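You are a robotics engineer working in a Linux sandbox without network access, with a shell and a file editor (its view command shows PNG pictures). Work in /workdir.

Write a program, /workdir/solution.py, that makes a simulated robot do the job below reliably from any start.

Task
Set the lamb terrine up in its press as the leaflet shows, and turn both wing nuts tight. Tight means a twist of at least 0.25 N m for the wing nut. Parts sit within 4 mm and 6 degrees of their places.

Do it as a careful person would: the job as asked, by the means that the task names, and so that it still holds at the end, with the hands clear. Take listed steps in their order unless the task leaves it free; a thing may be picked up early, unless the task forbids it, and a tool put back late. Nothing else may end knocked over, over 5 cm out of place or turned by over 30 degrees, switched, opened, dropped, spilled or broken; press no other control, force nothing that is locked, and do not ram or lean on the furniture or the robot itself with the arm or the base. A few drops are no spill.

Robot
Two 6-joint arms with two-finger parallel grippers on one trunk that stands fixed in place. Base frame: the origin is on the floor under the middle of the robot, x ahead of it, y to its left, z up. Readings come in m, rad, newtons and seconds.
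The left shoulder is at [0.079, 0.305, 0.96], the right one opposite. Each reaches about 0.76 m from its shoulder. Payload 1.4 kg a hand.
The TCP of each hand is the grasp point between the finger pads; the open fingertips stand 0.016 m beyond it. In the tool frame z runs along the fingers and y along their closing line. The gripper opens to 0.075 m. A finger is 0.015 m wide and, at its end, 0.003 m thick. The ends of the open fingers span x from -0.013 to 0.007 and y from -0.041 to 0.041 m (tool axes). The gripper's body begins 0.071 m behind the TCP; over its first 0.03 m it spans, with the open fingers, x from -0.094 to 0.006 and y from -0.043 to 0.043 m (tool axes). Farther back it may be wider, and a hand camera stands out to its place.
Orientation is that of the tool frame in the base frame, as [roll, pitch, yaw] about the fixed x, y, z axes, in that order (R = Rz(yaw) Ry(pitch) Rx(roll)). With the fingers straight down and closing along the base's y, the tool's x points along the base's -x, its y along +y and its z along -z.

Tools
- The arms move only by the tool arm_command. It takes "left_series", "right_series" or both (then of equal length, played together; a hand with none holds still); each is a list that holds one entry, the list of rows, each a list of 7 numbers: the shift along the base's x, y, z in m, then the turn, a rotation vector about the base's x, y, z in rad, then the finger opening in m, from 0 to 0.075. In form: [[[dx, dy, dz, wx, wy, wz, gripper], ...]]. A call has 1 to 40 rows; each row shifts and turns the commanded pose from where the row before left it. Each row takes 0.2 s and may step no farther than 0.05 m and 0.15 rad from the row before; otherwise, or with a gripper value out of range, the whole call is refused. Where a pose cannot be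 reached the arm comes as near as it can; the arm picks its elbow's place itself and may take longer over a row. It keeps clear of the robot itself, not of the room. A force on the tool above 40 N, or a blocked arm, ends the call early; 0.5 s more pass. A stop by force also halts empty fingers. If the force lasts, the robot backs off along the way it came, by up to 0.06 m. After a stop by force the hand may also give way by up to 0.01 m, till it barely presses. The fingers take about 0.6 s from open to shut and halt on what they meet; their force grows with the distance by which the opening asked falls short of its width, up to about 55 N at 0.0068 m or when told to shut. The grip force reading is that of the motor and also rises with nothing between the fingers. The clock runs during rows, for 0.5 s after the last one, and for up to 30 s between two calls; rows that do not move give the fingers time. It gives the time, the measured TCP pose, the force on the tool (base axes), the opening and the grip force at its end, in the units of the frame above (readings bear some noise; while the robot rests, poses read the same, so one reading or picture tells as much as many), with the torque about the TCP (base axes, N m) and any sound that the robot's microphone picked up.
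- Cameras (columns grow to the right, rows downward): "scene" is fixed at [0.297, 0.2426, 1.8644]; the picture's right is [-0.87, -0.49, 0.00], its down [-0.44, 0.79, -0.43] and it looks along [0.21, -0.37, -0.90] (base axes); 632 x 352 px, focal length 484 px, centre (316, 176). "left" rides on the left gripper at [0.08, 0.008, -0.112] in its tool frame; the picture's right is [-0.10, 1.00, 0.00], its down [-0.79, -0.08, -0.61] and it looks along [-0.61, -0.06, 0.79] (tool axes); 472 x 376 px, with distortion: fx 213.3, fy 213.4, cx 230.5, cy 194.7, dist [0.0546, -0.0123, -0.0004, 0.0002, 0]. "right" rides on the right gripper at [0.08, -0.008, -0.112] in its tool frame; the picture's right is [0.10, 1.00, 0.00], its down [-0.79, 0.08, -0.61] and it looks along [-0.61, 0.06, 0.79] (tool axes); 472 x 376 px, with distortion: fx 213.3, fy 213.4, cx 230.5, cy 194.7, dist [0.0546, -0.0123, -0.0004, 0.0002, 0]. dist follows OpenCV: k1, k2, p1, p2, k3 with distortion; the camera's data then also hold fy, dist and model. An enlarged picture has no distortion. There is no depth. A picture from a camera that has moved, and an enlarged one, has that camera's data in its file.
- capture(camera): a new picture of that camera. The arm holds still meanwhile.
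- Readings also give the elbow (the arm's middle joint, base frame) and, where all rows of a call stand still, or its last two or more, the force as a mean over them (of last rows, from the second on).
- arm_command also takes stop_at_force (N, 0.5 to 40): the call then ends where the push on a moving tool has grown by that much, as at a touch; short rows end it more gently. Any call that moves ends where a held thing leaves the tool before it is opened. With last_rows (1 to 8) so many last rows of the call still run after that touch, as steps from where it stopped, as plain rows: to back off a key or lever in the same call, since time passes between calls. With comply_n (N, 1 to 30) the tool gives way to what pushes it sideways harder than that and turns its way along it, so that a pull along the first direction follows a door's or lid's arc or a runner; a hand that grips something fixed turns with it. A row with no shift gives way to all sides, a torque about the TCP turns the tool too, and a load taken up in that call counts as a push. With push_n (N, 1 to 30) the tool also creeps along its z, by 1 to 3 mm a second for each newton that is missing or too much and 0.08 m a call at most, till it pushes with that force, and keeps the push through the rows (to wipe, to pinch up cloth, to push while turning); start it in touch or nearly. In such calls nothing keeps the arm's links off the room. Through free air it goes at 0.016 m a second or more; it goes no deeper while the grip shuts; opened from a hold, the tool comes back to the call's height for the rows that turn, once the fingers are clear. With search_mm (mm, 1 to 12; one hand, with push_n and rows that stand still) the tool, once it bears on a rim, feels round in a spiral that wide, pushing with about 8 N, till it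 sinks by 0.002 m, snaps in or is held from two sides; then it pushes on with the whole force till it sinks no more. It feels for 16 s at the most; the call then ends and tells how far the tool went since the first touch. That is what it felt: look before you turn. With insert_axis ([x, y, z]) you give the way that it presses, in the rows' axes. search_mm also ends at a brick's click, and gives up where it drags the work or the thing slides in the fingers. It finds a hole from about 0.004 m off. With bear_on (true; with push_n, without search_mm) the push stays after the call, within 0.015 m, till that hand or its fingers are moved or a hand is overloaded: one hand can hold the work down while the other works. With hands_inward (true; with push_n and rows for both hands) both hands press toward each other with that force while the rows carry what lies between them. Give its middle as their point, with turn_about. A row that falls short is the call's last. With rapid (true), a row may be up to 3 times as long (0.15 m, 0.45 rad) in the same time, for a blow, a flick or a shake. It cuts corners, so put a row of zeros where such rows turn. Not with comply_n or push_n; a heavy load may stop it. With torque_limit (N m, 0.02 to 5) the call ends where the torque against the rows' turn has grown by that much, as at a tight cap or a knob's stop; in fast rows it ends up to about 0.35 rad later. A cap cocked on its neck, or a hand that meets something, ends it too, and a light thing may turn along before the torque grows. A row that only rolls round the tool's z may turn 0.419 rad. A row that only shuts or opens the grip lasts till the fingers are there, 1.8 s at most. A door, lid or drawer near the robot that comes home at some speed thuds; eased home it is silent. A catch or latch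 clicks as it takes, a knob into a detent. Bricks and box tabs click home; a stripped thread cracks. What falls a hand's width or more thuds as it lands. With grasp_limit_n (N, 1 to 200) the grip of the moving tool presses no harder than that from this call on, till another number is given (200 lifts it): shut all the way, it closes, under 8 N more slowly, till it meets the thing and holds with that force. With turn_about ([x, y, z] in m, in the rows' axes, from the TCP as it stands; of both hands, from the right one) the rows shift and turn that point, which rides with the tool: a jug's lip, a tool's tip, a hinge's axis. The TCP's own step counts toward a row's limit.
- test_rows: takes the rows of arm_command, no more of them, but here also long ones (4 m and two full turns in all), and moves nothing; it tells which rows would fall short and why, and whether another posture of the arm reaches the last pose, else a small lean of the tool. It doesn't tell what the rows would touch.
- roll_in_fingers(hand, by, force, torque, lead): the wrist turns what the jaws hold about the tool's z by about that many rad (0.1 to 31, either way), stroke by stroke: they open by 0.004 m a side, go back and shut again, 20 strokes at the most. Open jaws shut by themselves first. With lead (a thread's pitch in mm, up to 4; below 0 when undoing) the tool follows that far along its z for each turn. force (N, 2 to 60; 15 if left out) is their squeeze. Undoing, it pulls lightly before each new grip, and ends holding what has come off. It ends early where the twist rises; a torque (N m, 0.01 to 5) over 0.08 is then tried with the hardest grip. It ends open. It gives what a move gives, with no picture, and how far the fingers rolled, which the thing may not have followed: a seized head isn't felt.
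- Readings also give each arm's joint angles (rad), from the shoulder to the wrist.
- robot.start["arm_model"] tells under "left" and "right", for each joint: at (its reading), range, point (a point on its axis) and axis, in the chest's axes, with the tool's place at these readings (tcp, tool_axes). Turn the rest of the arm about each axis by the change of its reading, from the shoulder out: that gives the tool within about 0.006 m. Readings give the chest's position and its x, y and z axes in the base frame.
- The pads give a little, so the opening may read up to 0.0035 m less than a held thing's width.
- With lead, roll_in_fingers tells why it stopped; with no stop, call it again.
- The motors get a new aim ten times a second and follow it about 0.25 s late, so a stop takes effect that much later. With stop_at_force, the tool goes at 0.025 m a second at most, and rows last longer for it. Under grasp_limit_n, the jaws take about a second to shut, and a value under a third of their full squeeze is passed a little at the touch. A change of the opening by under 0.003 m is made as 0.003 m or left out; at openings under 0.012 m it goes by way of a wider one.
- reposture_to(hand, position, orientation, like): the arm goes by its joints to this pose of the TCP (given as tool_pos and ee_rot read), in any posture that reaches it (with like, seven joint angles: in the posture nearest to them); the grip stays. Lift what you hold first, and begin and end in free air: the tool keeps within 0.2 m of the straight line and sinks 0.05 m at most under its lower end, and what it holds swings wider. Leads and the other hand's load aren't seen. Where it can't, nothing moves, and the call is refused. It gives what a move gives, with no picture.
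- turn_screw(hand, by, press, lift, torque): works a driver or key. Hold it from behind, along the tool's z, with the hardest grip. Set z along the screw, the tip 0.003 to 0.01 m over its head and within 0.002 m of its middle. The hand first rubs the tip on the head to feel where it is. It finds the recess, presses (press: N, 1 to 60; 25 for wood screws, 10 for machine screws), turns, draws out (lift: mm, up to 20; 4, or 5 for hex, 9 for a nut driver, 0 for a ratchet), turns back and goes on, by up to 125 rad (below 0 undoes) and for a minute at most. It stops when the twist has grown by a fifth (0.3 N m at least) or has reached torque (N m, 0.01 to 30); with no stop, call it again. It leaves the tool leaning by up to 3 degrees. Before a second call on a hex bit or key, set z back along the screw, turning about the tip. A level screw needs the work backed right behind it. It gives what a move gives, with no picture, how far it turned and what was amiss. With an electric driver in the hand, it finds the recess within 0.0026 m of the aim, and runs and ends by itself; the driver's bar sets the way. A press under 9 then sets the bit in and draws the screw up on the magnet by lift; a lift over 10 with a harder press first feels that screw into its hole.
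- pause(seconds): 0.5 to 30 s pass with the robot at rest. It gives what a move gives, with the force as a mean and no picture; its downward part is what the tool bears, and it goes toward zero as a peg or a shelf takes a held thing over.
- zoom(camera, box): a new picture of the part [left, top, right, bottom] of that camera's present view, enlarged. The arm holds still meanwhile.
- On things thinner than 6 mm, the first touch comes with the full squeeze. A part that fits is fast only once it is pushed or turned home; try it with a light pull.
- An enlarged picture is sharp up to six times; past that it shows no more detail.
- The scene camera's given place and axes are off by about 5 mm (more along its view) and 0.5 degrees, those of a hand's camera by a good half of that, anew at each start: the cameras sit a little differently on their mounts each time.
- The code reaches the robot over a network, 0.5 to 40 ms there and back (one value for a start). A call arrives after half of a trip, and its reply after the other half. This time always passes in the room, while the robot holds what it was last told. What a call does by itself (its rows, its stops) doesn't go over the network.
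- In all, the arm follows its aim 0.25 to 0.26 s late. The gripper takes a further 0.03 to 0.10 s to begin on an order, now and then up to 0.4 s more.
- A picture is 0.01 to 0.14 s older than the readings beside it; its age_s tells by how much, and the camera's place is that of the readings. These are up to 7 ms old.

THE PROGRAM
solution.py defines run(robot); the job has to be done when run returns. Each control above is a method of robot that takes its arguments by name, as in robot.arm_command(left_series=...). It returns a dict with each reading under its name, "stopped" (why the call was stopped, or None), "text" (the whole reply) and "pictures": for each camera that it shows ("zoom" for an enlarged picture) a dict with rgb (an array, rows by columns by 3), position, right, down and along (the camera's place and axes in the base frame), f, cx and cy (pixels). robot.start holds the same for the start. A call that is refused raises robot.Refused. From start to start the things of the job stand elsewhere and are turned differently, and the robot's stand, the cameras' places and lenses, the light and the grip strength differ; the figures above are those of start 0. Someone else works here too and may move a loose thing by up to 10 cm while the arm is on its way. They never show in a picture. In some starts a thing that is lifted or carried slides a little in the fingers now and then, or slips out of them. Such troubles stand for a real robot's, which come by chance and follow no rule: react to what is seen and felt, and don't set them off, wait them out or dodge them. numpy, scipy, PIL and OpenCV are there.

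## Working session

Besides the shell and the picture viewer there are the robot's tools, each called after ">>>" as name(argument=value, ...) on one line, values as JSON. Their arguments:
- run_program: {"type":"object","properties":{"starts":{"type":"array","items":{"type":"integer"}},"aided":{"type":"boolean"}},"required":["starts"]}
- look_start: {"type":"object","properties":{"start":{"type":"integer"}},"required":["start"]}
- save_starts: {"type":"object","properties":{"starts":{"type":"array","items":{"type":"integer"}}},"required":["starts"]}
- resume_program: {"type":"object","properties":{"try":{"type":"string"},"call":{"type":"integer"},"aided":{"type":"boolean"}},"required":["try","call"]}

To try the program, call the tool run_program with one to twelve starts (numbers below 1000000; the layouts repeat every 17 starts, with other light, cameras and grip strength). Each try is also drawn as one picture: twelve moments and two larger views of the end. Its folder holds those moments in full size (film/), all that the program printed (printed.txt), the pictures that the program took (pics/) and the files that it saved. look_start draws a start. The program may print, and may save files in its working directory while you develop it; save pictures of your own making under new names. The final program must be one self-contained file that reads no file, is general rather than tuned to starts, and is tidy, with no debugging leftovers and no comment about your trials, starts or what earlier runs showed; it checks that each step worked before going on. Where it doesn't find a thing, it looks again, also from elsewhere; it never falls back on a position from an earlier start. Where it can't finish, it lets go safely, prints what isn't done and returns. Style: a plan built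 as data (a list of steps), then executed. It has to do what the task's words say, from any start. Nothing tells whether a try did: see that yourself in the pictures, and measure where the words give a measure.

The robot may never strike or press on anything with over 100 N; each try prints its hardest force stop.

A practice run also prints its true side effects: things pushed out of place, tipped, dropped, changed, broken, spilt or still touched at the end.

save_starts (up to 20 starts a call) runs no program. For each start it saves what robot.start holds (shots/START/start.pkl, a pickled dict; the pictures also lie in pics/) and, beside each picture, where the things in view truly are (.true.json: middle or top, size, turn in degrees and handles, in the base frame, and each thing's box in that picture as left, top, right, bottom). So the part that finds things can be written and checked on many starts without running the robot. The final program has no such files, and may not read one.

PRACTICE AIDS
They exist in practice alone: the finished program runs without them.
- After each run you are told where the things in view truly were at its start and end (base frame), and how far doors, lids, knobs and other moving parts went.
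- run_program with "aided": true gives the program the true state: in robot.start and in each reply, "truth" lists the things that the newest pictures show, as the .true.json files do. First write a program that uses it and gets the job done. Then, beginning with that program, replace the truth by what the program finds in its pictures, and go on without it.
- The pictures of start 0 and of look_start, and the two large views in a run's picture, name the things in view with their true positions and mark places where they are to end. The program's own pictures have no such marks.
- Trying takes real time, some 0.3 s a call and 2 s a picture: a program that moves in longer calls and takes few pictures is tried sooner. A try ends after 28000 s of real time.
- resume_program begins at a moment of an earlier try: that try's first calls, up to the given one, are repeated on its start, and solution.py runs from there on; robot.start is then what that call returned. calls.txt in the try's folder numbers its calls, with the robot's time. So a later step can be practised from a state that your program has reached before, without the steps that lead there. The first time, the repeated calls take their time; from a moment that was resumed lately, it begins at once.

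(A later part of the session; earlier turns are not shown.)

```bash
cd /workdir/dev; cat j_skills.py
```

```text
# ---------------------------------------------------------------- taking and putting

LOOKS = pinches([ORIGIN], 0, WIDE_OPEN, range(-50, 51, 10), [-0.05], lean_cost=0.15)
HEADINGS = np.array([turned(UP * yaw * DEG) for yaw in range(0, 180, 15)])


def visit(bench, point, earlier=()):
    """Brings a hand's camera near to a point, away from the earlier places of a camera. Returns that camera."""
    station = Station(bench.hands, None, LOOKS, pose(point), [(STILL, STILL)], bench.obstacles(), symmetries=HEADINGS)
    eyes = (station.tools @ bench.hands[0].camera.pose)[..., :3, 3]
    rays = point + (eyes - point)[..., None, :] * np.linspace(0.15, 1, 24)[:, None]
    for shape, place in bench.solids():
        station.prices += 0.6 * (shape.distance(apply(inverse(place), rays), 0.01).min(-1) < 0.006)
    for eye in earlier:
        station.prices += np.exp(-(np.linalg.norm(eyes - eye, axis=-1) / 0.12) ** 2)
    best = station.best()
    if best is None:
        raise Trouble("no camera can be brought near")
    hand = bench.hands[best[0]]
    bench.retire(bench.other(hand))
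    bench.set_fingers({hand: WIDE_OPEN})
    bench.travel(hand, station.choice(*best)[0])
    return hand.camera


def confirm(bench, thing, camera, afresh=False):
    """Looks at a loose thing, and round about if it isn't as believed. Returns its support."""
    support = bench.look(camera, thing)
    for half, wanted in ((0.02, 1.0 if afresh else FOUND), (0.11, FOUND)):
        if support < wanted:
            view = bench.enlarge(camera, thing.centre()[None], half + thing.shape.size / 2)
            if bench.seek(thing, view, camera, area_round(thing.centre(), half), max(FOUND, support + 0.03)):
                support = bench.look(camera, thing)
    return support


def inspect(bench, thing):
    """Looks closely at a loose thing, from other sides if need be."""
    eyes = []
    for _ in range(3):
        camera = visit(bench, thing.centre(), eyes)
        eyes.append(camera.place()[:3, 3])
        if confirm(bench, thing, camera, True) >= FOUND:
            bench.lay(thing)
            return
    bench.phantoms.append((thing.name, thing.pose))
    thing.pose = None
    raise Trouble(f"the {thing.name} isn't where it was")


def look_over(bench):
    """Finds every thing, and makes sure of those that have shown only from afar."""
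    bench.survey()
    for thing in bench.things[2:]:
        if thing.merit < SURE:
            inspect(bench, thing)


def watch(bench, thing, places=(), slack=0.3):
    """Looks at a held thing together with the places that it is to go to, end by end if it is long."""
    hand, hull = thing.hand, thing.shape.hull
    if not hand.holds(thing.grasp.width):
        raise Trouble(f"the {thing.name} has left the fingers")
    ends = [hull] if thing.kind.small else [np.r_[hull[side * hull[:, 0] > 0], [(side * 0.7 * hull[:, 0].max(), 0, 0)]]
                                            for side in (1, -1)]
    for shift, wanted in ((slack, FOUND), (5, SEEN)):
        thing.loosen(spread_of((shift, 0.1, shift), shift * np.array([0.7, 2.4, 0.7])), thing.grasp.point)
        supports = [] if thing.kind.small or shift < 1 and places else [bench.look(hand.camera, thing)]
        supports += [bench.look(hand.camera, thing, np.vstack([apply(place, end) for place in (thing.place(), *places)]))
                     for end in ends if places or thing.kind.small]
        if np.mean(supports) >= wanted:
            return
    raise Trouble(f"the {thing.name} doesn't show in the fingers")


def take(bench, thing, goal):
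    """Picks a thing up so that it can go on toward the goal. Returns the next station on its way."""
    for _ in range(4):
        hand, grasp, tool, onward = route(bench, thing, goal)
        planned = thing.place()
        hold = inverse(planned) @ tool
        bench.retire(bench.other(hand))
        bench.set_fingers({hand: grasp.opening})
        bench.travel(hand, backed(tool, HOVER))
        if confirm(bench, thing, hand.camera) < SEEN:
            raise Trouble(f"the {thing.name} isn't where it was")
        if np.linalg.norm(difference(thing.place(), planned) * [1, 1, 1, 0.04, 0.04, 0.04]) < 0.012 and Station(
                [hand], None, [grasp.moved(hold)], thing.place(), TAKING, bench.obstacles([thing]), symmetries=STILL[None]).best():
            break
    else:
        raise Trouble(f"no grasp on the {thing.name} stays free")
    for distance in (0.016, 0):
        bench.slide({hand: backed(thing.place() @ hold, distance)})
        bench.look(hand.camera, thing, None if thing.kind.small else apply(thing.place(), grasp.point + 0.05 * STAR))
        bench.settle({hand: backed(thing.place() @ hold, distance)}, (0.7 if thing.kind.small else 1.2) * MM + distance / 20)
    bench.set_fingers({hand: 0})
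    for _ in range(2 * (thing.shape.high[2] < 0.005)):
        if not hand.holds(grasp.width):
            # The fingers have passed over a flat thing, or caught on what is under it.
            hold = inverse(thing.place()) @ lifted(hand.place(), np.sign(hand.gap - grasp.width) * 1.5 * MM)
            bench.set_fingers({hand: grasp.opening})
            bench.settle({hand: thing.place() @ hold}, 0.4 * MM)
            bench.set_fingers({hand: 0})
    if not hand.holds(grasp.width):
        thing.loosen(spread_of(4, 10))
        raise Trouble(f"the fingers missed the {thing.name}")
    thing.grip(hand, grasp)
    hand.load = thing.kind.load
    lift(bench, thing)
    watch(bench, thing, slack=1.0)
    return onward


def lift(bench, thing):
    """Raises a held thing clear of what it lies on, or off the posts that it is on."""
    base, rise = bench.base.place(), UP * HOVER
    if clearance(thing.shape, thing.place()[None], [(POSTS, base)])[0] < 0:
        rise = base[:3, 2] * (POST_TOP + 0.03 - apply(inverse(base), thing.centre())[2])
    bench.slide({thing.hand: shifted(thing.hand.place(), rise)}, 0.008)


def let_go(bench, hand):
    """Opens the fingers and draws them back."""
    thing, tool = hand.held, hand.place()
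    bench.set_fingers({hand: thing.grasp.opening})
    thing.hand_over(None)
    hand.held, hand.load = None, 0.0
    thing.loosen(spread_of(1.5, 6 if thing.kind.small else 2))
    bench.slide({hand: backed(tool, HOVER)})


def landing(bench, thing, spot):
    """The station at which a thing can be put down as it is held."""
    kind = thing.kind
    return Station([thing.hand], kind, [thing.hold()], spot, TAKING, bench.obstacles(), kind.skews,
                   kind.rocks if spot[2, 2] > 0.9 else ())


def set_down(bench, thing, spot):
    """Puts the held thing down at a free place."""
    hand, station = thing.hand, landing(bench, thing, spot)
    if not station.best():
        raise Trouble(f"the {thing.name} can't be put down as it is held")
    tool, symmetry = station.choice(0, 0)
    place = tool @ thing.pose

    def goal(rise):
        return {hand: lifted(lowered(thing.shape, place, bench.floors()), rise) @ inverse(thing.pose)}

    bench.travel(hand, goal(HOVER)[hand])
    bench.settle(goal(HOVER), 3 * MM, 2)
    watch(bench, thing, slack=1.5)
    bench.slide(goal(0.006))
    bench.settle(goal(0.006), 1.5 * MM, 2)
    bench.slide(goal(-0.002), 0.003)
    bench.bear([hand], -0.1)
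    let_go(bench, hand)
    thing.pose = shifted(spot @ symmetry, (thing.centre() - apply(spot, thing.shape.middle)) * [1, 1, 0])
    if confirm(bench, thing, hand.camera) < SEEN:
        raise Trouble(f"the {thing.name} didn't stay where it was put")
    bench.lay(thing)


def fetch(bench, thing, goal):
    """Takes a thing, with set-downs if need be, so that it can be put at the station that goal() gives."""
    if thing.kind.small:
        inspect(bench, thing)
    for _ in range(5):
        station = goal()
        onward = take(bench, thing, station)
        if onward is station:
            return
        set_down(bench, thing, onward.place)
    raise Trouble(f"the {thing.name} can't be got into the right grasp")


def park(bench, thing, spot):
    fetch(bench, thing, lambda: station_at(bench, thing, spot, bench.obstacles([thing]), True))
    set_down(bench, thing, spot)


def put_aside(bench, thing):
    """Puts the held thing down at the best place that suits its grasp."""
    lift(bench, thing)
    watch(bench, thing, slack=3)
    spot = next((place for _, place, _ in spots(bench, thing, []) if landing(bench, thing, place).best()), None)
    if spot is None:
        raise Trouble(f"there is no room for the {thing.name}")
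    set_down(bench, thing, spot)


def free(bench, hand):
    """Lets a hand put down what it has, or give up what it has lost, and draws it back."""
    thing = hand.held
    if thing:
        bench.set_fingers({hand: 0})
        with contextlib.suppress(Trouble):
            if hand.gap > EMPTY:
                put_aside(bench, thing)
    if hand.held:
        if hand.gap > EMPTY:
            with contextlib.suppress(Trouble):
                bench.slide({hand: lowered(thing.shape, thing.place(), bench.solids()) @ inverse(thing.pose)}, 0.005)
        thing.pose = thing.hand = hand.held = None
    hand.load = 0.0
    if hand.opening < hand.gap + MM:
        bench.set_fingers({hand: min(hand.gap + 0.014, WIDE_OPEN)})
    if bench.room(hand, hand.place()[None], bench.solids(), 0.012)[0] < 0.012:
        bench.slide({hand: backed(hand.place(), HOVER)})


def swing(path):
    """The base's pose and the share of its weight that the hands bear, for each row of a carry along a path.

    The arms yield so far under the base that they count as blocked if they stand still, so a carry is a single call."""
    start, top_a, top_b, site = path[[0, 1, -2, -1]]
    across = int(np.clip(np.linalg.norm(difference(top_b, top_a)[:3]) / 0.018, 6, 15))
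    stages = [(start, 0, 0), (lifted(start, 0.01), 1, 5), (top_a, 1, 4), (top_b, 1, across), (lifted(site, 0.02), 1, 4),
              (lifted(site, -0.014), 1, 8), (lifted(site, -0.004), 0, 4)]
    rows = []
    for (a, share_a, _), (b, share_b, count) in zip(stages, stages[1:]):
        for time in np.arange(1, count + 1) / count:
            eased = time * time * (3 - 2 * time) if b is top_b else time
            rows.append((nudged(a, difference(b, a) * eased), share_a + (share_b - share_a) * time))
    return map(np.array, zip(*rows))


def carry_base(bench, site):
    """Both hands take the base by its posts and carry it to the site."""
    base, carry = bench.base, plan_carry(bench, site)
    if carry is None or clearance(base.shape, site[None], bench.solids([base, *bench.boards]))[0] < 0.004:
        raise Trouble("the way for the base isn't clear")
    path, holds = carry

    def tools(distance):
        return {hand: backed(base.place() @ hold, distance) for hand, hold in holds.items()}

    bench.set_fingers(dict.fromkeys(holds, 0.045))
    for hand in holds:
        bench.travel(hand, tools(HOVER)[hand])
        if confirm(bench, base, hand.camera) < SEEN or apart(base.kind, base.place(), path[0]) > 0.015:
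            raise Trouble("the base isn't where it was")
    bench.slide(tools(0))
    for hand in holds:
        bench.look(hand.camera, base, hand.place()[:3, 3] + 0.07 * STAR)
    bench.settle(tools(0), 1.2 * MM)
    bench.set_fingers(dict.fromkeys(holds, 0))
    if not all(hand.holds(0.008) for hand in holds):
        raise Trouble("the fingers missed a post")
    path[0] = base.place()
    holds = {hand: inverse(path[0]) @ hand.place() for hand in holds}
    places, shares = swing(path)
    series = {}
    for hand, hold in holds.items():
        hand.load = base.kind.load
        series[hand] = hand.exact(places @ hold), 0
        hand.load, hand.trim = 0.0, np.zeros(6)
    bench.send(series, shares[:, None] * base.kind.load)
    bench.bear(bench.hands, 0.0)
    left, right = (hand.place()[:3, 3] for hand in bench.hands)
    was_left, was_right = ((path[-1] @ holds[hand])[:3, 3] for hand in bench.hands)
    change = np.r_[left + right - was_left - was_right, turn_vector(align(was_left - was_right, left - right))]
    base.set(nudged(path[-1], change * [0.5, 0.5, 0, 0, 0, 1]), spread_of((6, 4, 2), (1, 2.5, 2)))
    bench.set_fingers(dict.fromkeys(holds, 0.045))
    bench.slide({hand: backed(hand.place(), HOVER) for hand in holds})
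    if min([confirm(bench, base, hand.camera) for hand in holds]) < SEEN:
        raise Trouble("the base isn't where it was put")
    bench.lay(base)


def stands_ready(bench):
    """Whether the base stands firmly where every part can be put into it."""
    place = bench.base.place()
    return (tilt_of(place) < 4.5 * DEG and footing(bench, place[None])[0, 4:].min() > 0.006
            and within_reach(bench, place))


def place_base(bench):
    """Makes room for the base within reach of the arms, and carries it there."""
    site, moves = choose_site(bench)
    for thing, spot in moves:
        park(bench, thing, spot)
    look_over(bench)
    carry_base(bench, site)
    look_over(bench)
    if not stands_ready(bench):
        raise Trouble("the base doesn't stand well")


# ---------------------------------------------------------------- building the press

SITS = 0.004
# How far the arm is told past what a part bears on, and how far apart the turns of a search are.
PRESS, SPIRAL = 0.006, 0.0014


def seat_of(bench, thing, side):
    """Where a part belongs, given where the part under it has come to sit."""
    seat = seat_place(bench.base.place(), thing.name, side)
    under = {"mould": "pan", "plate": "mould"}.get(thing.name)
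    if under is None:
        return seat
    own = inverse(seat) @ bench.named(under)[0].place()
    return seat @ flat_pose(*own[:2, 3], 0, wrap(yaw_of(own), np.pi))


def in_seat(bench, thing, side):
    """A part's pose in the frame of its seat, and the symmetry that is taken out of it."""
    own = inverse(seat_of(bench, thing, side)) @ thing.place() @ thing.kind.symmetries
    nearest = np.trace(own, axis1=1, axis2=2).argmax()
    return own[nearest], thing.kind.symmetries[nearest]


def misfit(bench, thing, side):
    """How far a part is from its seat, with a degree of turn or tilt counted as 0.7 mm (less for a small part)."""
    own = in_seat(bench, thing, side)[0]
    middle = apply(own, thing.shape.middle) - thing.shape.middle
    angle = tilt_of(own) / 3 if thing.kind.small else max(abs(yaw_of(own)), 2 * tilt_of(own))
    return max(np.linalg.norm(middle[:2]), abs(middle[2]), angle / DEG * 0.7 * MM)


def rest_in_seat(bench, thing, side, spread):
    """Takes a part to lie level in its seat; only those in loose guides keep their own way to one side."""
    own, symmetry = in_seat(bench, thing, side)
    aside = np.r_[own[:2, 3], 0, yaw_of(own)] * ([0, 0, 0, 1] if SEATS[thing.name][0] > 0.1 else 1)
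    thing.set(seat_of(bench, thing, side) @ flat_pose(*aside) @ inverse(symmetry), spread, bench.base)


class Approach:
    """A held part on its way down into its seat."""

    def __init__(self, bench, thing, side):
        self.bench, self.thing, self.side, self.hand, self.entry = bench, thing, side, thing.hand, SEATS[thing.name][1]
        station = seat_station([self.hand], thing, [thing.hold()], seat_of(bench, thing, side), bench.obstacles())
        if not station.best():
            raise Trouble(f"the {thing.name} can't be put in as it is held")
        self.symmetry = station.choice(0, 0)[1]

    def place(self, rise, x=0.0, y=0.0, twist=0.0):
        return seat_of(self.bench, self.thing, self.side) @ flat_pose(x, y, rise, twist) @ self.symmetry

    def goal(self, *offsets):
        return {self.hand: self.place(*offsets) @ inverse(self.thing.pose)}

    def offsets(self):
        """The part's height over its seat, and its shifts and its twist to the side."""
        own = self.symmetry @ inverse(self.place(0)) @ self.thing.place() @ inverse(self.symmetry)
        return own[2, 3], np.r_[own[:2, 3], yaw_of(own)]

    def line_up(self):
        """Brings the part over its seat, and makes sure of where the press is."""
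        bench, hand = self.bench, self.hand
        bench.travel(hand, self.goal(self.entry + 0.025)[hand])
        bench.settle(self.goal(self.entry + 0.025), 3 * MM, 2)
        bench.base.loosen(spread_of(0.3, 0.1))
        for doubt in (1, 3):
            hand.loosen(doubt)
            if bench.look(hand.camera, bench.base) >= FOUND:
                break
        watch(bench, self.thing, slack=1.5)

    def aim(self):
        """Lowers the part until it is just over its guides, looking and correcting on the way."""
        for rise, tolerance in ((0.012, 1.5 * MM), (0.005, 0.9 * MM)):
            self.bench.slide(self.goal(self.entry + rise), 0.005)
            watch(self.bench, self.thing, [self.place(self.entry - 0.006)])
            self.bench.settle(self.goal(self.entry + rise), tolerance)

    def spiral(self, steps):
        """The shifts and the twist after so many steps of a search, which is widest along the camera's line of sight."""
        radius = np.sqrt(SPIRAL * steps * MM / np.pi)
        angle = 2 * np.pi * radius / SPIRAL
        sight = unit((self.symmetry @ inverse(self.place(0)) @ self.hand.camera.place())[:3, 3] * [1, 1, 0])
        shift = 1.2 * np.cos(angle) * sight + 0.7 * np.sin(angle) * np.cross(UP, sight)
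        return radius * np.r_[shift[:2], 0 if self.thing.kind.small else 1.4 * np.sin(1.6 * angle) / self.thing.shape.size]

    def feel_down(self, depth, patience=30):
        """Lowers the part in small steps, and slides it round in a spiral wherever it bears on a rim.

        Returns whether it has come down to this height over its seat."""
        hand = self.hand
        height, aside = self.offsets()
        told, level, centre, searched = height, height, aside * (height < self.entry - 0.003), 0
        while height > depth and searched < patience:
            guided = height < self.entry - 0.003
            told -= 0.003 if guided else 0.0012
            if told < height - PRESS:
                told, searched = height - PRESS, searched + 1
            wanted = centre + self.spiral(searched)
            if self.bench.send({hand: ([hand.exact(self.goal(told, *wanted)[hand])], hand.opening)}):
                return False
            height, aside = self.offsets()
            if searched or not guided:
                miss = hand.exact(self.goal(height, *wanted)[hand]) - hand.exact(self.goal(height, *aside)[hand])
                hand.trim = np.clip(hand.trim + 0.6 * miss, -0.07, 0.07)
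            if height < level - 0.002:
                level, centre, searched = height, aside if searched > 2 or guided else centre, 0
        return height <= depth


def insert(bench, thing, side):
    """Lowers the held part into its seat and lets it go there."""
    way = Approach(bench, thing, side)
    guided = max(way.entry - 0.006, 0.0018)

    def goes_in():
        way.aim()
        way.feel_down(guided)
        watch(bench, thing, [thing.place()], 0.8)
        return way.offsets()[0] < guided + (0.002 if way.entry > 0.01 else 0.0005)

    way.line_up()
    if not any(goes_in() for _ in range(4)):
        raise Trouble(f"the {thing.name} doesn't go in")
    way.feel_down(0.002, 20)
    bench.bear([way.hand], -0.1)
    let_go(bench, way.hand)
    if thing.kind.small:
        rest_in_seat(bench, thing, side, spread_of(1, 2))
    if confirm(bench, thing, way.hand.camera) < SEEN or misfit(bench, thing, side) > SITS:
        raise Trouble(f"the {thing.name} doesn't sit in its place")
    take_as_seated(bench, thing, side)


def take_as_seated(bench, thing, side):
    rest_in_seat(bench, thing, side, spread_of((0.6, 0.6, 0.4), 0.025 / thing.shape.size))
    thing.seat = (side,)


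def put_in(bench, name, side):
    """Fetches a part and puts it into the press, unless one has come to sit there already."""
    seat = seat_place(bench.base.place(), name, side)
    loose = [thing for thing in bench.named(name) if not thing.seat]
    for thing in loose:
        if misfit(bench, thing, side) < 2 * SITS:
            inspect(bench, thing)
            if misfit(bench, thing, side) < 0.7 * SITS:
                return take_as_seated(bench, thing, side)
    thing = min(loose, key=lambda thing: side * (seat[:3, 0] @ (seat[:3, 3] - thing.centre())))
    fetch(bench, thing, lambda: seat_station(bench.hands, thing, thing.kind.grasps, seat_of(bench, thing, side),
                                             bench.obstacles([thing])))
    (start_nut if name == "nut" else insert)(bench, thing, side)
```

```bash
cd /workdir/dev; cat h_bench.py; cat lg.sh; cat r2.py; cat dbg.py
```

```text
# ---------------------------------------------------------------- seeing and moving

class Trouble(Exception):
    """A step did not go as planned."""


WORK_AREA = (0.2, -0.47), (0.8, 0.42)
STOCK = ("mould board", "parts board", "base", "mould", "pan", "plate", "beam", "spring", "spring", "nut", "nut",
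         "washer", "washer")
VIEWPOINTS = (0.27, 0.17, -0.3), (0.33, 0.36, -0.7), (0.33, 0.03, -0.3)
DETOURS = np.array([(x, y, z) for z in (0, 0.03, 0.07, 0.12, 0.18) for x, y in ((0, 0), (-0.1, 0), (-0.07, 0.07), (-0.07, -0.07))])
STAR = np.r_[np.eye(3), -np.eye(3)]

TABLE_TOP = blocks_shape(((0.15, -0.8, TABLE - 0.05), (1.1, 0.8, TABLE)))
PLATFORM = blocks_shape(((-0.2, -0.36, 0.5), (0.15, 0.36, 0.88)))
POSTS = blocks_shape(*[((x - 0.004, -0.004, 0.03), (x + 0.004, 0.004, POST_TOP)) for x in (POST, -POST)])
FITTINGS = add_fittings(Shape(1)).finish()
# Other people's things stand beside the boards and behind them; these blocks are in the boards' frames.
LEFT_OF_BOARDS = blocks_shape(((-0.14, 0.165, 0), (0.06, 0.5, 0.07)), ((0.06, 0.15, 0), (0.18, 0.5, 0.135)))
RIGHT_OF_BOARDS = blocks_shape(((-0.12, -0.45, 0), (0.2, -0.157, 0.036)), ((-0.1, -0.45, 0), (0.2, -0.2, 0.07)))
BEHIND_BOARDS = blocks_shape(((0.33, -0.5, 0), (0.5, 0.8, 0.25)))


def area_round(point, half):
    return point[:2] - half, point[:2] + half


class Bench:
    """The robot at its table: its hands and cameras, the things of the job, and the ways to look and to move."""

    def __init__(self, robot):
        self.robot, self.belief = robot, Belief()
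        trunk = Trunk(robot.start, self.belief)
        self.hands = [Hand(name, robot.start, trunk, self.belief) for name in ("left", "right")]
        self.scene = Camera("scene", robot.start["pictures"]["scene"], self.belief)
        kinds = make_kinds()
        self.things = [Thing(name, kinds[name], self.belief) for name in STOCK]
        self.boards, self.base = self.things[:2], self.things[2]
        self.unchecked, self.phantoms, self.tight = list(self.hands), [], False

    def named(self, name):
        return [thing for thing in self.things if thing.name == name]

    def known(self):
        return [thing for thing in self.things if thing.pose is not None]

    def seated(self):
        return [thing for thing in self.things if thing.seat]

    def solids(self, without=()):
        return [(thing.shape, thing.place()) for thing in self.known() if thing not in without and not thing.hand]

    def floors(self):
        """What loose things may lie on."""
        return [(thing.shape, thing.place()) for thing in self.known()
                if thing in self.boards or thing is self.base or thing.seat and not thing.kind.small]

    def surroundings(self):
        zones = [(PLATFORM, np.eye(4))]
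        for shape, board in zip((LEFT_OF_BOARDS, RIGHT_OF_BOARDS, BEHIND_BOARDS), self.boards + self.boards[1:]):
            if board.pose is not None:
                zones.append((shape, flat_pose(*board.pose[:2, 3], TABLE, 0)))
        return zones

    def obstacles(self, without=()):
        return self.solids(without) + self.surroundings() + [(TABLE_TOP, np.eye(4))]

    # ---- moving

    def send(self, series, loads=None, **options):
        """Plays {hand: (postures, openings)}. Returns why the move was stopped, if it was."""
        aims = {hand: hand.aims(np.array(postures), loads) for hand, (postures, _) in series.items()}
        rows = {hand: hand.rows(aims[hand], openings) for hand, (_, openings) in series.items()}
        for first in range(0, max(map(len, rows.values())), 40):
            reply = self.robot.arm_command(
                **{hand.name + "_series": [rows[hand][first:first + 40].tolist()] for hand in series}, **options)
            if reply["stopped"]:
                break
        for hand, (postures, _) in series.items():
            hand.note(reply, postures[:-4] if len(postures) > 9 and not reply["stopped"] else ())
            hand.aim, hand.opening = hand.angles if reply["stopped"] else aims[hand][-1], rows[hand][-1, 6]
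        return reply["stopped"]

    def follow(self, ways, speed=0.03):
        """Moves {hand: postures} through these postures, with this mean step for a row and a gentle start and end."""
        paths = {hand: np.vstack([hand.told(), way]) for hand, way in ways.items()}
        lengths = 1e-6
        for hand, path in paths.items():
            tools = hand.chain.tool(path)
            steps = np.array([difference(b, a) for a, b in zip(tools, tools[1:])])
            lengths = np.maximum(lengths, np.max([np.linalg.norm(steps[:, :3], axis=1) / speed,
                                                  np.linalg.norm(steps[:, 3:], axis=1) / min(0.085, 5 * speed),
                                                  np.abs(np.diff(path, axis=0)).max(1) / 0.1], axis=0))
        marks = np.r_[0, np.cumsum(lengths)]
        times = np.linspace(0, 1, int(marks[-1]) + 2)[1:]
        times = np.r_[times - np.sin(2 * np.pi * times) / (4 * np.pi), 1] * marks[-1]
        stopped = self.send({hand: (np.transpose([np.interp(times, marks, joint) for joint in path.T]), hand.opening)
                             for hand, path in paths.items()})
        if stopped:
            raise Trouble(f"a move was stopped: {stopped}")

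    def slide(self, goals, speed=0.012):
        """Moves the hands in {hand: tool} straight to their goals."""
        count = max(len(line(hand.place(), tool, 0.01)) for hand, tool in goals.items())
        starts = {hand: hand.tool_at(hand.told()) for hand in goals}
        self.follow({hand: hand.exact(np.array([nudged(start, difference(goals[hand], start) * share)
                                                for share in np.arange(1, count + 1) / count]))
                     for hand, start in starts.items()}, speed)

    def settle(self, goals, tolerance=0.6 * MM, tries=4):
        """Trims the aims until the hands in {hand: tool} are at their goals."""
        for _ in range(tries):
            if all(np.linalg.norm(difference(tool, hand.place()) * [1, 1, 0.6, 0.06, 0.06, 0.06]) < tolerance
                   for hand, tool in goals.items()):
                break
            for hand, tool in goals.items():
                hand.trim = np.clip(hand.aim + 0.8 * (hand.exact(tool) - hand.angles) - hand.aims(hand.exact(tool))
                                    + hand.trim, -0.07, 0.07)
            self.follow({hand: [hand.exact(tool)] for hand, tool in goals.items()}, 0.01)

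    def bear(self, hands, load):
        """Lets hands that stand still bear this load (kg), or press down if it is below zero."""
        for hand in hands:
            hand.load = load
            hand.trim = np.zeros(6)
        self.follow({hand: [hand.angles] for hand in hands}, 0.008)

    def set_fingers(self, openings):
        self.send({hand: ([hand.told()] * 2, opening) for hand, opening in openings.items()})

    def room(self, hand, tools, obstacles, within):
        """How far the hand and what it holds stay from the obstacles at these poses."""
        gap = clearance(gripper_shape(round(max(hand.gap, hand.opening) / MM)), tools, obstacles, within)
        if hand.held:
            gap = np.minimum(gap, clearance(hand.held.shape, tools @ hand.held.pose, obstacles, within))
        return gap

    def travel(self, hand, tool, margin=0.025):
        """Moves the tool to a pose by the shortest way that keeps clear of everything."""
        other = self.other(hand)
        obstacles = self.obstacles() + [(gripper_shape(75), other.place()), (other.arm_shape(), np.eye(4))]
        ends = np.array([hand.angles, hand.exact(tool)])
        end_tools = hand.tool_at(ends)
        end_room = self.room(hand, end_tools, obstacles, margin)

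        def lack(way):
            """The share of the wanted room that is missing on a way, squared."""
            tools = hand.tool_at(way)
            away = np.linalg.norm(tools[:, None, :3, 3] - end_tools[:, :3, 3], axis=2)
            wanted = np.clip((end_room - 0.002 + 0.1 * away).min(1), 0.002, margin)
            return np.max(np.maximum(0, 1 - self.room(hand, tools, obstacles, margin) / wanted)) ** 2

        firsts, lasts = ([hand.detour(end, offset) for offset in DETOURS] for end in ends)
        bounds = np.add.outer(*[[lack(way) + 0.2 * np.linalg.norm(offset) for way, offset in zip(ways, DETOURS)]
                                for ways in (firsts, lasts)])
        best, least = None, 0.7
        for a, b in sorted(np.ndindex(bounds.shape), key=bounds.__getitem__)[:120]:
            if bounds[a, b] < least:
                middle = np.linspace(firsts[a][-1], lasts[b][-1], int(np.abs(lasts[b][-1] - firsts[a][-1]).max() / 0.03) + 2)
                price = bounds[a, b] + lack(middle)
                if price < least:
                    best, least = np.vstack([firsts[a], middle, lasts[b][::-1]]), price - 0.01
        if best is None:
            raise Trouble("there is no clear way for the hand")
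        hand.trim = np.zeros(6)
        self.follow({hand: best})

    def other(self, hand):
        return self.hands[hand is self.hands[0]]

    def retire(self, hand):
        if np.linalg.norm(difference(hand.rest, hand.read)[:3]) > 0.08:
            self.travel(hand, hand.rest)

    # ---- looking

    def picture(self, camera, box=None):
        reply = self.robot.zoom(camera=camera.name, box=box) if box else self.robot.capture(camera=camera.name)
        picture = reply["pictures"]["zoom" if box else camera.name]
        if camera.hand:
            camera.hand.set_reading(camera_pose(picture) @ inverse(camera.mount))
        return picture

    def observe(self, view, camera, wanted=()):
        """Takes in what a view shows of all known things. Returns the support of those that should show."""
        back, shown = inverse(camera.place()), [thing for thing in wanted if thing not in self.things]
        for thing in self.known():
            points = apply(back @ thing.place(), thing.shape.skin)
            if view.inside(view.project(points[points[:, 2] > 0.02]), -10).any():
                shown.append(thing)
        covers = []
        for hand in self.hands:
            own = hand is camera.hand
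            if not own or not any(isinstance(thing, Fingers) for thing in wanted):
                covers.append((gripper_shape(round(hand.gap / MM), not own), back @ hand.place(), MM if own else 0.008))
            if not own:
                covers.append((hand.arm_shape(), back, 0.01))
        supports = self.belief.observe(view, camera, shown, covers, wanted)
        for thing, support in supports.items():
            if camera.hand and support >= FOUND:
                thing.merit = 1.0
        return supports

    def enlarge(self, camera, points, margin):
        box = camera.box((points[:, None] + margin * STAR).reshape(-1, 3))
        return View(*pinhole(self.picture(camera, box)), camera.cast)

    def look(self, camera, thing, focus=None):
        """Enlarges the thing, or these points. Returns the thing's support."""
        points = apply(thing.place(), thing.shape.hull) if focus is None else focus
        view = self.enlarge(camera, points, 0.006 + 2.5 * self.belief.doubt(thing, camera))
        return self.observe(view, camera, [thing]).get(thing, 0.0)

    def panorama(self, camera, grid):
        """A sharp view of the work area, put together from enlarged pictures."""
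        wide = self.picture(camera)
        camera.cast = View(*pinhole(wide)).white()
        cell = np.array(wide["rgb"].shape[1::-1]) // grid
        points = np.stack(np.meshgrid(*np.linspace(*WORK_AREA, 30).T, [TABLE, TABLE + 0.07]), -1).reshape(-1, 3)
        cells = [corner for corner in np.unique(camera.pixels(points) // cell, axis=0) if 0 <= min(corner) <= max(corner) < grid]
        tiles = [self.picture(camera, [int(edge) for edge in np.r_[corner * cell, (corner + 1) * cell]]) for corner in cells]
        return View(*mosaic(wide, tiles, grid), camera.cast)

    def lay(self, thing):
        """Takes in that a loose thing rests on what is under it, and level if it can."""
        place, shape = thing.place(), thing.shape
        floors = [] if thing in self.boards else [floor for floor in self.floors() if floor[0] is not shape]
        axis = place[:3, 2] * np.sign(place[2, 2] + 1e-9)
        level = lowered(shape, nudged(place, np.r_[ORIGIN, turn_vector(align(axis, UP))], thing.centre()), floors)
        rows = self.belief.rows(thing, np.eye(6))
        if axis[2] > np.cos((20 if thing.kind.small else 8) * DEG) and steadiness(shape, level, floors) > 1.5 * MM:
            misses = np.r_[apply(level, shape.middle) - thing.centre(), difference(level, place)[3:]]
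            self.belief.tie(rows[2:5], misses[2:5], spread_of(0.3, 0.02 / shape.size)[2:5])
        elif thing.kind.small:
            heading = unit(axis * [1, 1, 0])
            if thing.kind.round and abs(axis[2]) < 0.3 and np.ptp(ground(floors, thing.centre() + 0.016 * np.outer([1, -1], heading))) < MM:
                self.belief.tie((np.cross(UP, heading) @ rows[3:])[None], axis[2:], [DEG])
            drops = [lowered(shape, shifted(place, 0.003 * way), floors)[2, 3] - place[2, 3] for way in STAR[[0, 1, 3, 4]]]
            if np.ptp(drops) < 1.5 * MM or not min(drops) < 0 < max(drops):
                self.belief.tie(rows[2:3], np.array([min(drops, key=abs)]), [0.7 * MM])

    def seek(self, thing, view, camera, area, least=FOUND):
        """Searches a view for a thing. If it shows with at least this support, the thing is taken to be there."""
        board = thing in self.boards
        twins = [other.place() for other in (self.boards if board else self.named(thing.name))
                 if other is not thing and other.pose is not None]
        twins += [place for name, place in self.phantoms if name == thing.name and not camera.hand]
        floors = [] if board else [floor for floor in self.floors() if floor[0] is not thing.shape]
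        place, support = find(thing.kind, view, camera.place(), area, floors, self.solids([thing]), twins,
                              self.belief.random, np.arange(-4, 5) * 0.05 if board else None)
        if support >= least:
            thing.merit = support
            thing.set(place, spread_of(2, 8) if thing.kind.small else spread_of(2, 1.5), camera)
            # A camera tells little about distance: the thing may lie anywhere along its ray.
            self.belief.loosen(self.belief.rows(thing, np.eye(6))[:3].T @ unit(thing.centre() - camera.place()[:3, 3])[:, None] * 0.006)
            self.lay(thing)
        return support >= least

    def seek_boards(self, view, camera):
        """The boards look alike; the mould board is the left one."""
        if all([board.pose is not None or self.seek(board, view, camera, WORK_AREA) for board in self.boards]):
            middles = [board.centre() for board in self.boards]
            if middles[0][1] < middles[1][1]:
                self.boards[0].pose = self.boards[1].pose = None
                for board, middle in zip(self.boards, middles[::-1]):
                    self.seek(board, view, camera, area_round(middle, 0.05), SEEN)

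    def search(self, camera, grid):
        """Looks for the missing things, and for those that the picture doesn't bear out."""
        view = self.panorama(camera, grid)
        supports = self.observe(view, camera)
        if any(board.pose is None for board in self.boards):
            self.seek_boards(view, camera)
        for thing in self.things[2:]:
            support = supports.get(thing, thing.merit)
            if thing.pose is None:
                self.seek(thing, view, camera, WORK_AREA)
            elif (support < FOUND or thing.merit < SURE) and not (thing.seat or thing is self.base and self.seated()):
                if not self.seek(thing, view, camera, WORK_AREA, max(FOUND, support + 0.08)) and support < SUPPORTED:
                    thing.pose = None
        self.observe(view, camera)

    def calibrate(self, hand):
        """Finds how the hand's camera sits, from its own fingers and from the things that are known."""
        for opening in (0.03, WIDE_OPEN):
            self.set_fingers({hand: opening})
            fingers = Fingers(hand)
            self.look(hand.camera, fingers, apply(hand.place(), fingers.shape.point))

    def survey(self):
        """Looks over the table, from more and more places, until every thing is found."""
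        for hand in self.hands:
            self.retire(hand)
        self.search(self.scene, 4)
        for (x, y, yaw), hand in itertools.product(VIEWPOINTS, self.hands):
            if len(self.known()) < len(self.things) or hand in self.unchecked:
                self.travel(hand, pose((x, hand.side * y, 1.0), turn(UP * hand.side * yaw) @ hand.chain.down))
                wide = View(*pinhole(self.picture(hand.camera)))
                self.observe(wide, hand.camera)
                if hand in self.unchecked:
                    hand.camera.cast = wide.white()
                    self.calibrate(hand)
                    self.unchecked.remove(hand)
                self.search(hand.camera, 3)
                self.retire(hand)
        missing = [thing.name for thing in self.things if thing.pose is None]
        if missing:
            raise Trouble("not found: " + ", ".join(missing))


#!/bin/bash
# lg.sh RUN [from-line-pattern] : compact log
f=/workdir/runs/$1/log.txt
sed -E 's/^ *([0-9]+) +([0-9]+) +[0-9]+ /\1 /; /  see /{s/ (mould_b|parts_b|base|mould|pan|plate|beam|spring|nut|washer) [01]\.[0-9]+//g}' $f | awk -v p="${2:-.}" 'f||$0~p{f=1;print}' | cut -c1-${3:-170}
RESUME=None;ATTEMPTS=3;WALL=2700
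_attempt=attempt
def attempt(b,step,afresh):
    save_state(b,Dbg.k,PLAN.index(step));Dbg.k+=1;say('STEP',step.what,afresh);return _attempt(b,step,afresh)
def print(*a,_p=print,**k):
    if k:_p(*a,**k)
    else:say('PRINT',*a)
_run=run;Dbg.k=0
def run(robot):
    spy=Spy(robot)
    try:
        if RESUME:
            b,Dbg.k,n=load_state(RESUME,spy)
            for step in PLAN[n:]:
                if not any(attempt(b,step,afresh=c or AFRESH and step is PLAN[n]) for c in range(ATTEMPTS)):break
        else:_run(spy)
    except BaseException as e:
        say('END',traceback.format_exc()[-700:] if not isinstance(e,(Trouble,SystemExit)) else repr(e))
    save_state(Dbg.bench,99,None)
AFRESH=False
# development only: logging wrapped round the real code
import pickle,time,traceback,sys
np.set_printoptions(precision=2,suppress=True,linewidth=200)
TN={'press base':'base','drip pan':'pan','terrine mould':'mould','pressing plate':'plate','press beam':'beam','mould board':'mould board','press parts board':'parts board','press spring':'spring','thick washer':'washer','wing nut':'nut'}
class Dbg: n=0;t=0;calls=0;truth=None;log=open('log.txt','w',buffering=1);bench=None;t0=time.time();moves=[]
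def say(*a):print('%4d %5.0f %5.0f'%(Dbg.calls,Dbg.t,time.time()-Dbg.t0),*a,file=Dbg.log)
class Spy:
    def __init__(s,r):s.r=r;s.start=r.start;s.Refused=r.Refused
    def __getattr__(s,k):
        def f(**kw):
            if time.time()-Dbg.t0>WALL:raise SystemExit('wall')
            d=getattr(s.r,k)(**kw);Dbg.calls+=1;Dbg.t=d.get('t',Dbg.t);Dbg.last=d
            if d.get('truth'):Dbg.truth=d['truth']
            if d.get('stopped'):say('STOPPED',d['stopped'])
            ex=[l for l in d['text'].split('\n') if k not in('zoom','capture') and not l.startswith(('t:','left','right','chest'))]
            if ex:say('TEXT',ex)
            return d
        return f
def versus(t):
    tr=[x for x in Dbg.truth or [] if TN.get(x['name'])==getattr(t,'name',0)]
    if not tr:return ''
    x=min(tr,key=lambda x:np.linalg.norm(x['centre']-t.centre()));return '(%.0f %.0f %.0f|%.0f/%d)'%(*((t.centre()-x['centre'])*1e3),tilt_of(t.place())/DEG,x['tilt'])
_fit=fit_edges
def fit_edges(view,*a):
    out=_fit(view,*a);Dbg.fit=(view,out[2],np.linalg.norm(out[0]));return out
_obs=Bench.observe
def observe(self,view,camera,wanted=()):
    Dbg.fit=None;Dbg.bench=self;sup=_obs(self,view,camera,wanted);Dbg.n+=1
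    say('  see',Dbg.n,camera.name,'f%.0f'%view.f,'z%.1f'%(Dbg.fit[2] if Dbg.fit else -1),' '.join('%s%s %.2f%s'%('*'*(t in wanted),getattr(t,'name','fingers')[:7].replace(' ','_'),s,versus(t) if t in wanted else '') for t,s in sup.items()))
    if Dbg.fit and view.width<1000:
        back=inverse(camera.place());pickle.dump(dict(png=cv2.imencode('.png',view.rgb)[1],f=view.f,centre=view.centre,cast=view.cast,tool=camera.hand and back@camera.hand.place(),gap=camera.hand and camera.hand.gap,things=[(t.name,back@t.place(),sup.get(t),t in wanted,versus(t)) for t in self.known()]),open('look%03d.pkl'%Dbg.n,'wb'))
    k=1 if view.width>1000 else 2;im=cv2.resize(view.rgb[...,::-1],None,fx=k,fy=k,interpolation=cv2.INTER_CUBIC)
    for c in (Dbg.fit[1] if Dbg.fit else []):
        for u in (c.pixels+.5)*k-.5:
            if abs(u).max()<1e4:cv2.circle(im,(int(u[0]*16),int(u[1]*16)),20,(255,0,255),-1,cv2.LINE_AA,4)
    cv2.putText(im,'%d %s'%(Dbg.n,camera.name),(8,40),0,1.4,(0,255,255),3);cv2.imwrite('see%03d.jpg'%Dbg.n,im);return sup
Bench.observe=observe
_send=Bench.send
def send(self,series,*a,**kw):
    r=_send(self,series,*a,**kw)
    for h,(p,o) in series.items():Dbg.moves.append(dict(n=Dbg.calls,h=h.name,aim=h.aim,goal=p[-1],q=h.angles,load=h.load,tau=h.torques(h.angles)[1],gap=h.gap,m=h.moment,f=Dbg.last[h.name+'_wrist_force'],rows=len(p)))
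    return r
Bench.send=send
def dump(b,name):
    pickle.dump(dict(things=[(t.name,t.pose) for t in b.things],errors=[h.errors for h in b.hands],start={k:v for k,v in b.robot.start.items()},moves=Dbg.moves),open(name,'wb'))
import io
class _P(pickle.Pickler):
    def persistent_id(s,o):
        if isinstance(o,type) and globals().get(o.__name__) is o and o.__module__==Bench.__module__:return ('c',o.__name__)
        if isinstance(o,Spy):return ('r',0)
        for t in Dbg.bench.things:
            if o is t.kind:return ('k',t.name)
            if o is t.shape:return ('s',t.name)
def save_state(b,step,extra=None):
    Dbg.bench=b;f=open('state%02d.pkl'%step,'wb');_P(f).dump((b,step,Dbg.calls,Dbg.n,extra));f.close();say('STATE',step,'call',Dbg.calls)
    pickle.dump(Dbg.moves,open('moves.pkl','wb'))
def load_state(path,spy):
    kinds=make_kinds()
    class U(pickle.Unpickler):
        def persistent_load(s,p):return {'c':lambda:globals()[p[1]],'r':lambda:spy,'k':lambda:kinds[p[1]],'s':lambda:kinds[p[1]].shape}[p[0]]()
    b,step,Dbg.calls,Dbg.n,extra=U(open(path,'rb')).load();Dbg.bench=b;return b,step,extra
def brief(a):
    if isinstance(a,Thing):return a.name
    if isinstance(a,Hand):return a.name
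    if isinstance(a,np.ndarray) and a.shape==(4,4):return '[%.0f %.0f %.0f t%.0f y%.0f]'%(*a[:3,3]*1e3,tilt_of(a)/DEG,yaw_of(a)/DEG)
    if isinstance(a,(int,str)):return str(a)
    if isinstance(a,float):return '%.4g'%a
    return ''
def traced(name):
    f=globals()[name]
    def g(*a,**k):
        say(name,*filter(None,map(brief,a)));r=f(*a,**k)
        if name=='route':say('   ->',r[0].name,'lean %.0f'%np.degrees(np.arccos(-r[2][2,2])),'w%.0f'%(r[1].width*1e3),brief(r[2]),'to',brief(r[3].place))
        if name=='choose_site':say('   -> site',brief(r[0]),[(t.name,brief(p)) for t,p in r[1]])
        return r
    globals()[name]=g
for _n in 'free put_aside choose_site route inspect take set_down let_go carry_base insert park start_nut turn_nut'.split():traced(_n)
_misfit=misfit
def misfit(b,t,side):
    r=_misfit(b,t,side);say('  misfit',t.name,'%.1f'%(r*1e3));return r
_fd=Approach.feel_down;_off=Approach.offsets
def offsets(self):
    r=_off(self);Dbg.trace.append(r);return r
def feel_down(self,*a):
    Dbg.trace=[];r=_fd(self,*a);T=Dbg.trace;k=max(1,len(T)//14);say('  feel',r,len(T),' '.join('%.1f(%.0f,%.0f)'%(h*1e3,*s[:2]*1e3) for h,s in T[:-1:k]+T[-1:]));return r
Dbg.trace=[];Approach.offsets=offsets;Approach.feel_down=feel_down
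_settle=Bench.settle
def settle(self,goals,*a,**k):
    e=lambda:' '.join('%.1f %.1f %.1f a%.1f'%(*-difference(t,h.place())[:3]*1e3,np.linalg.norm(difference(t,h.place())[3:])/DEG) for h,t in goals.items())
    e0=e();n=Dbg.calls;_settle(self,goals,*a,**k);say('  settle',e0,'> %dx >'%(Dbg.calls-n),e())
Bench.settle=settle
_wind=wind
def wind(b,hand,place,hold,angle,step,**k):
    y0=hand.place();r=_wind(b,hand,place,hold,angle,step,**k);e=difference(hand.place(),screwed(place,angle)@hold)
    say('  wind %.0f'%(angle/DEG),'off %.1f %.1f %.1f yaw %.1f'%(*e[:3]*1e3,e[5]/DEG),'M',hand.moment,'F',np.round(Dbg.last[hand.name+'_wrist_force']),'lag7 %.3f'%(hand.aim-hand.angles)[5],'gap %.1f'%(hand.gap*1e3),'h %.1f'%(height_of(b,min(b.named('nut'),key=lambda n:np.linalg.norm(n.centre()-place[:3,3])))*1e3));return r
_bear=Bench.bear
def bear(self,hands,load):
    z=[h.place()[2,3] for h in hands];_bear(self,hands,load);say('  bear',load,'dz',np.array([h.place()[2,3] for h in hands])*1e3-np.array(z)*1e3)
Bench.bear=bear
_sf=Bench.set_fingers
def set_fingers(self,o):
    _sf(self,o)
    if 0 in o.values():say('  shut',[round(h.gap*1e3,1) for h in o])
Bench.set_fingers=set_fingers
```

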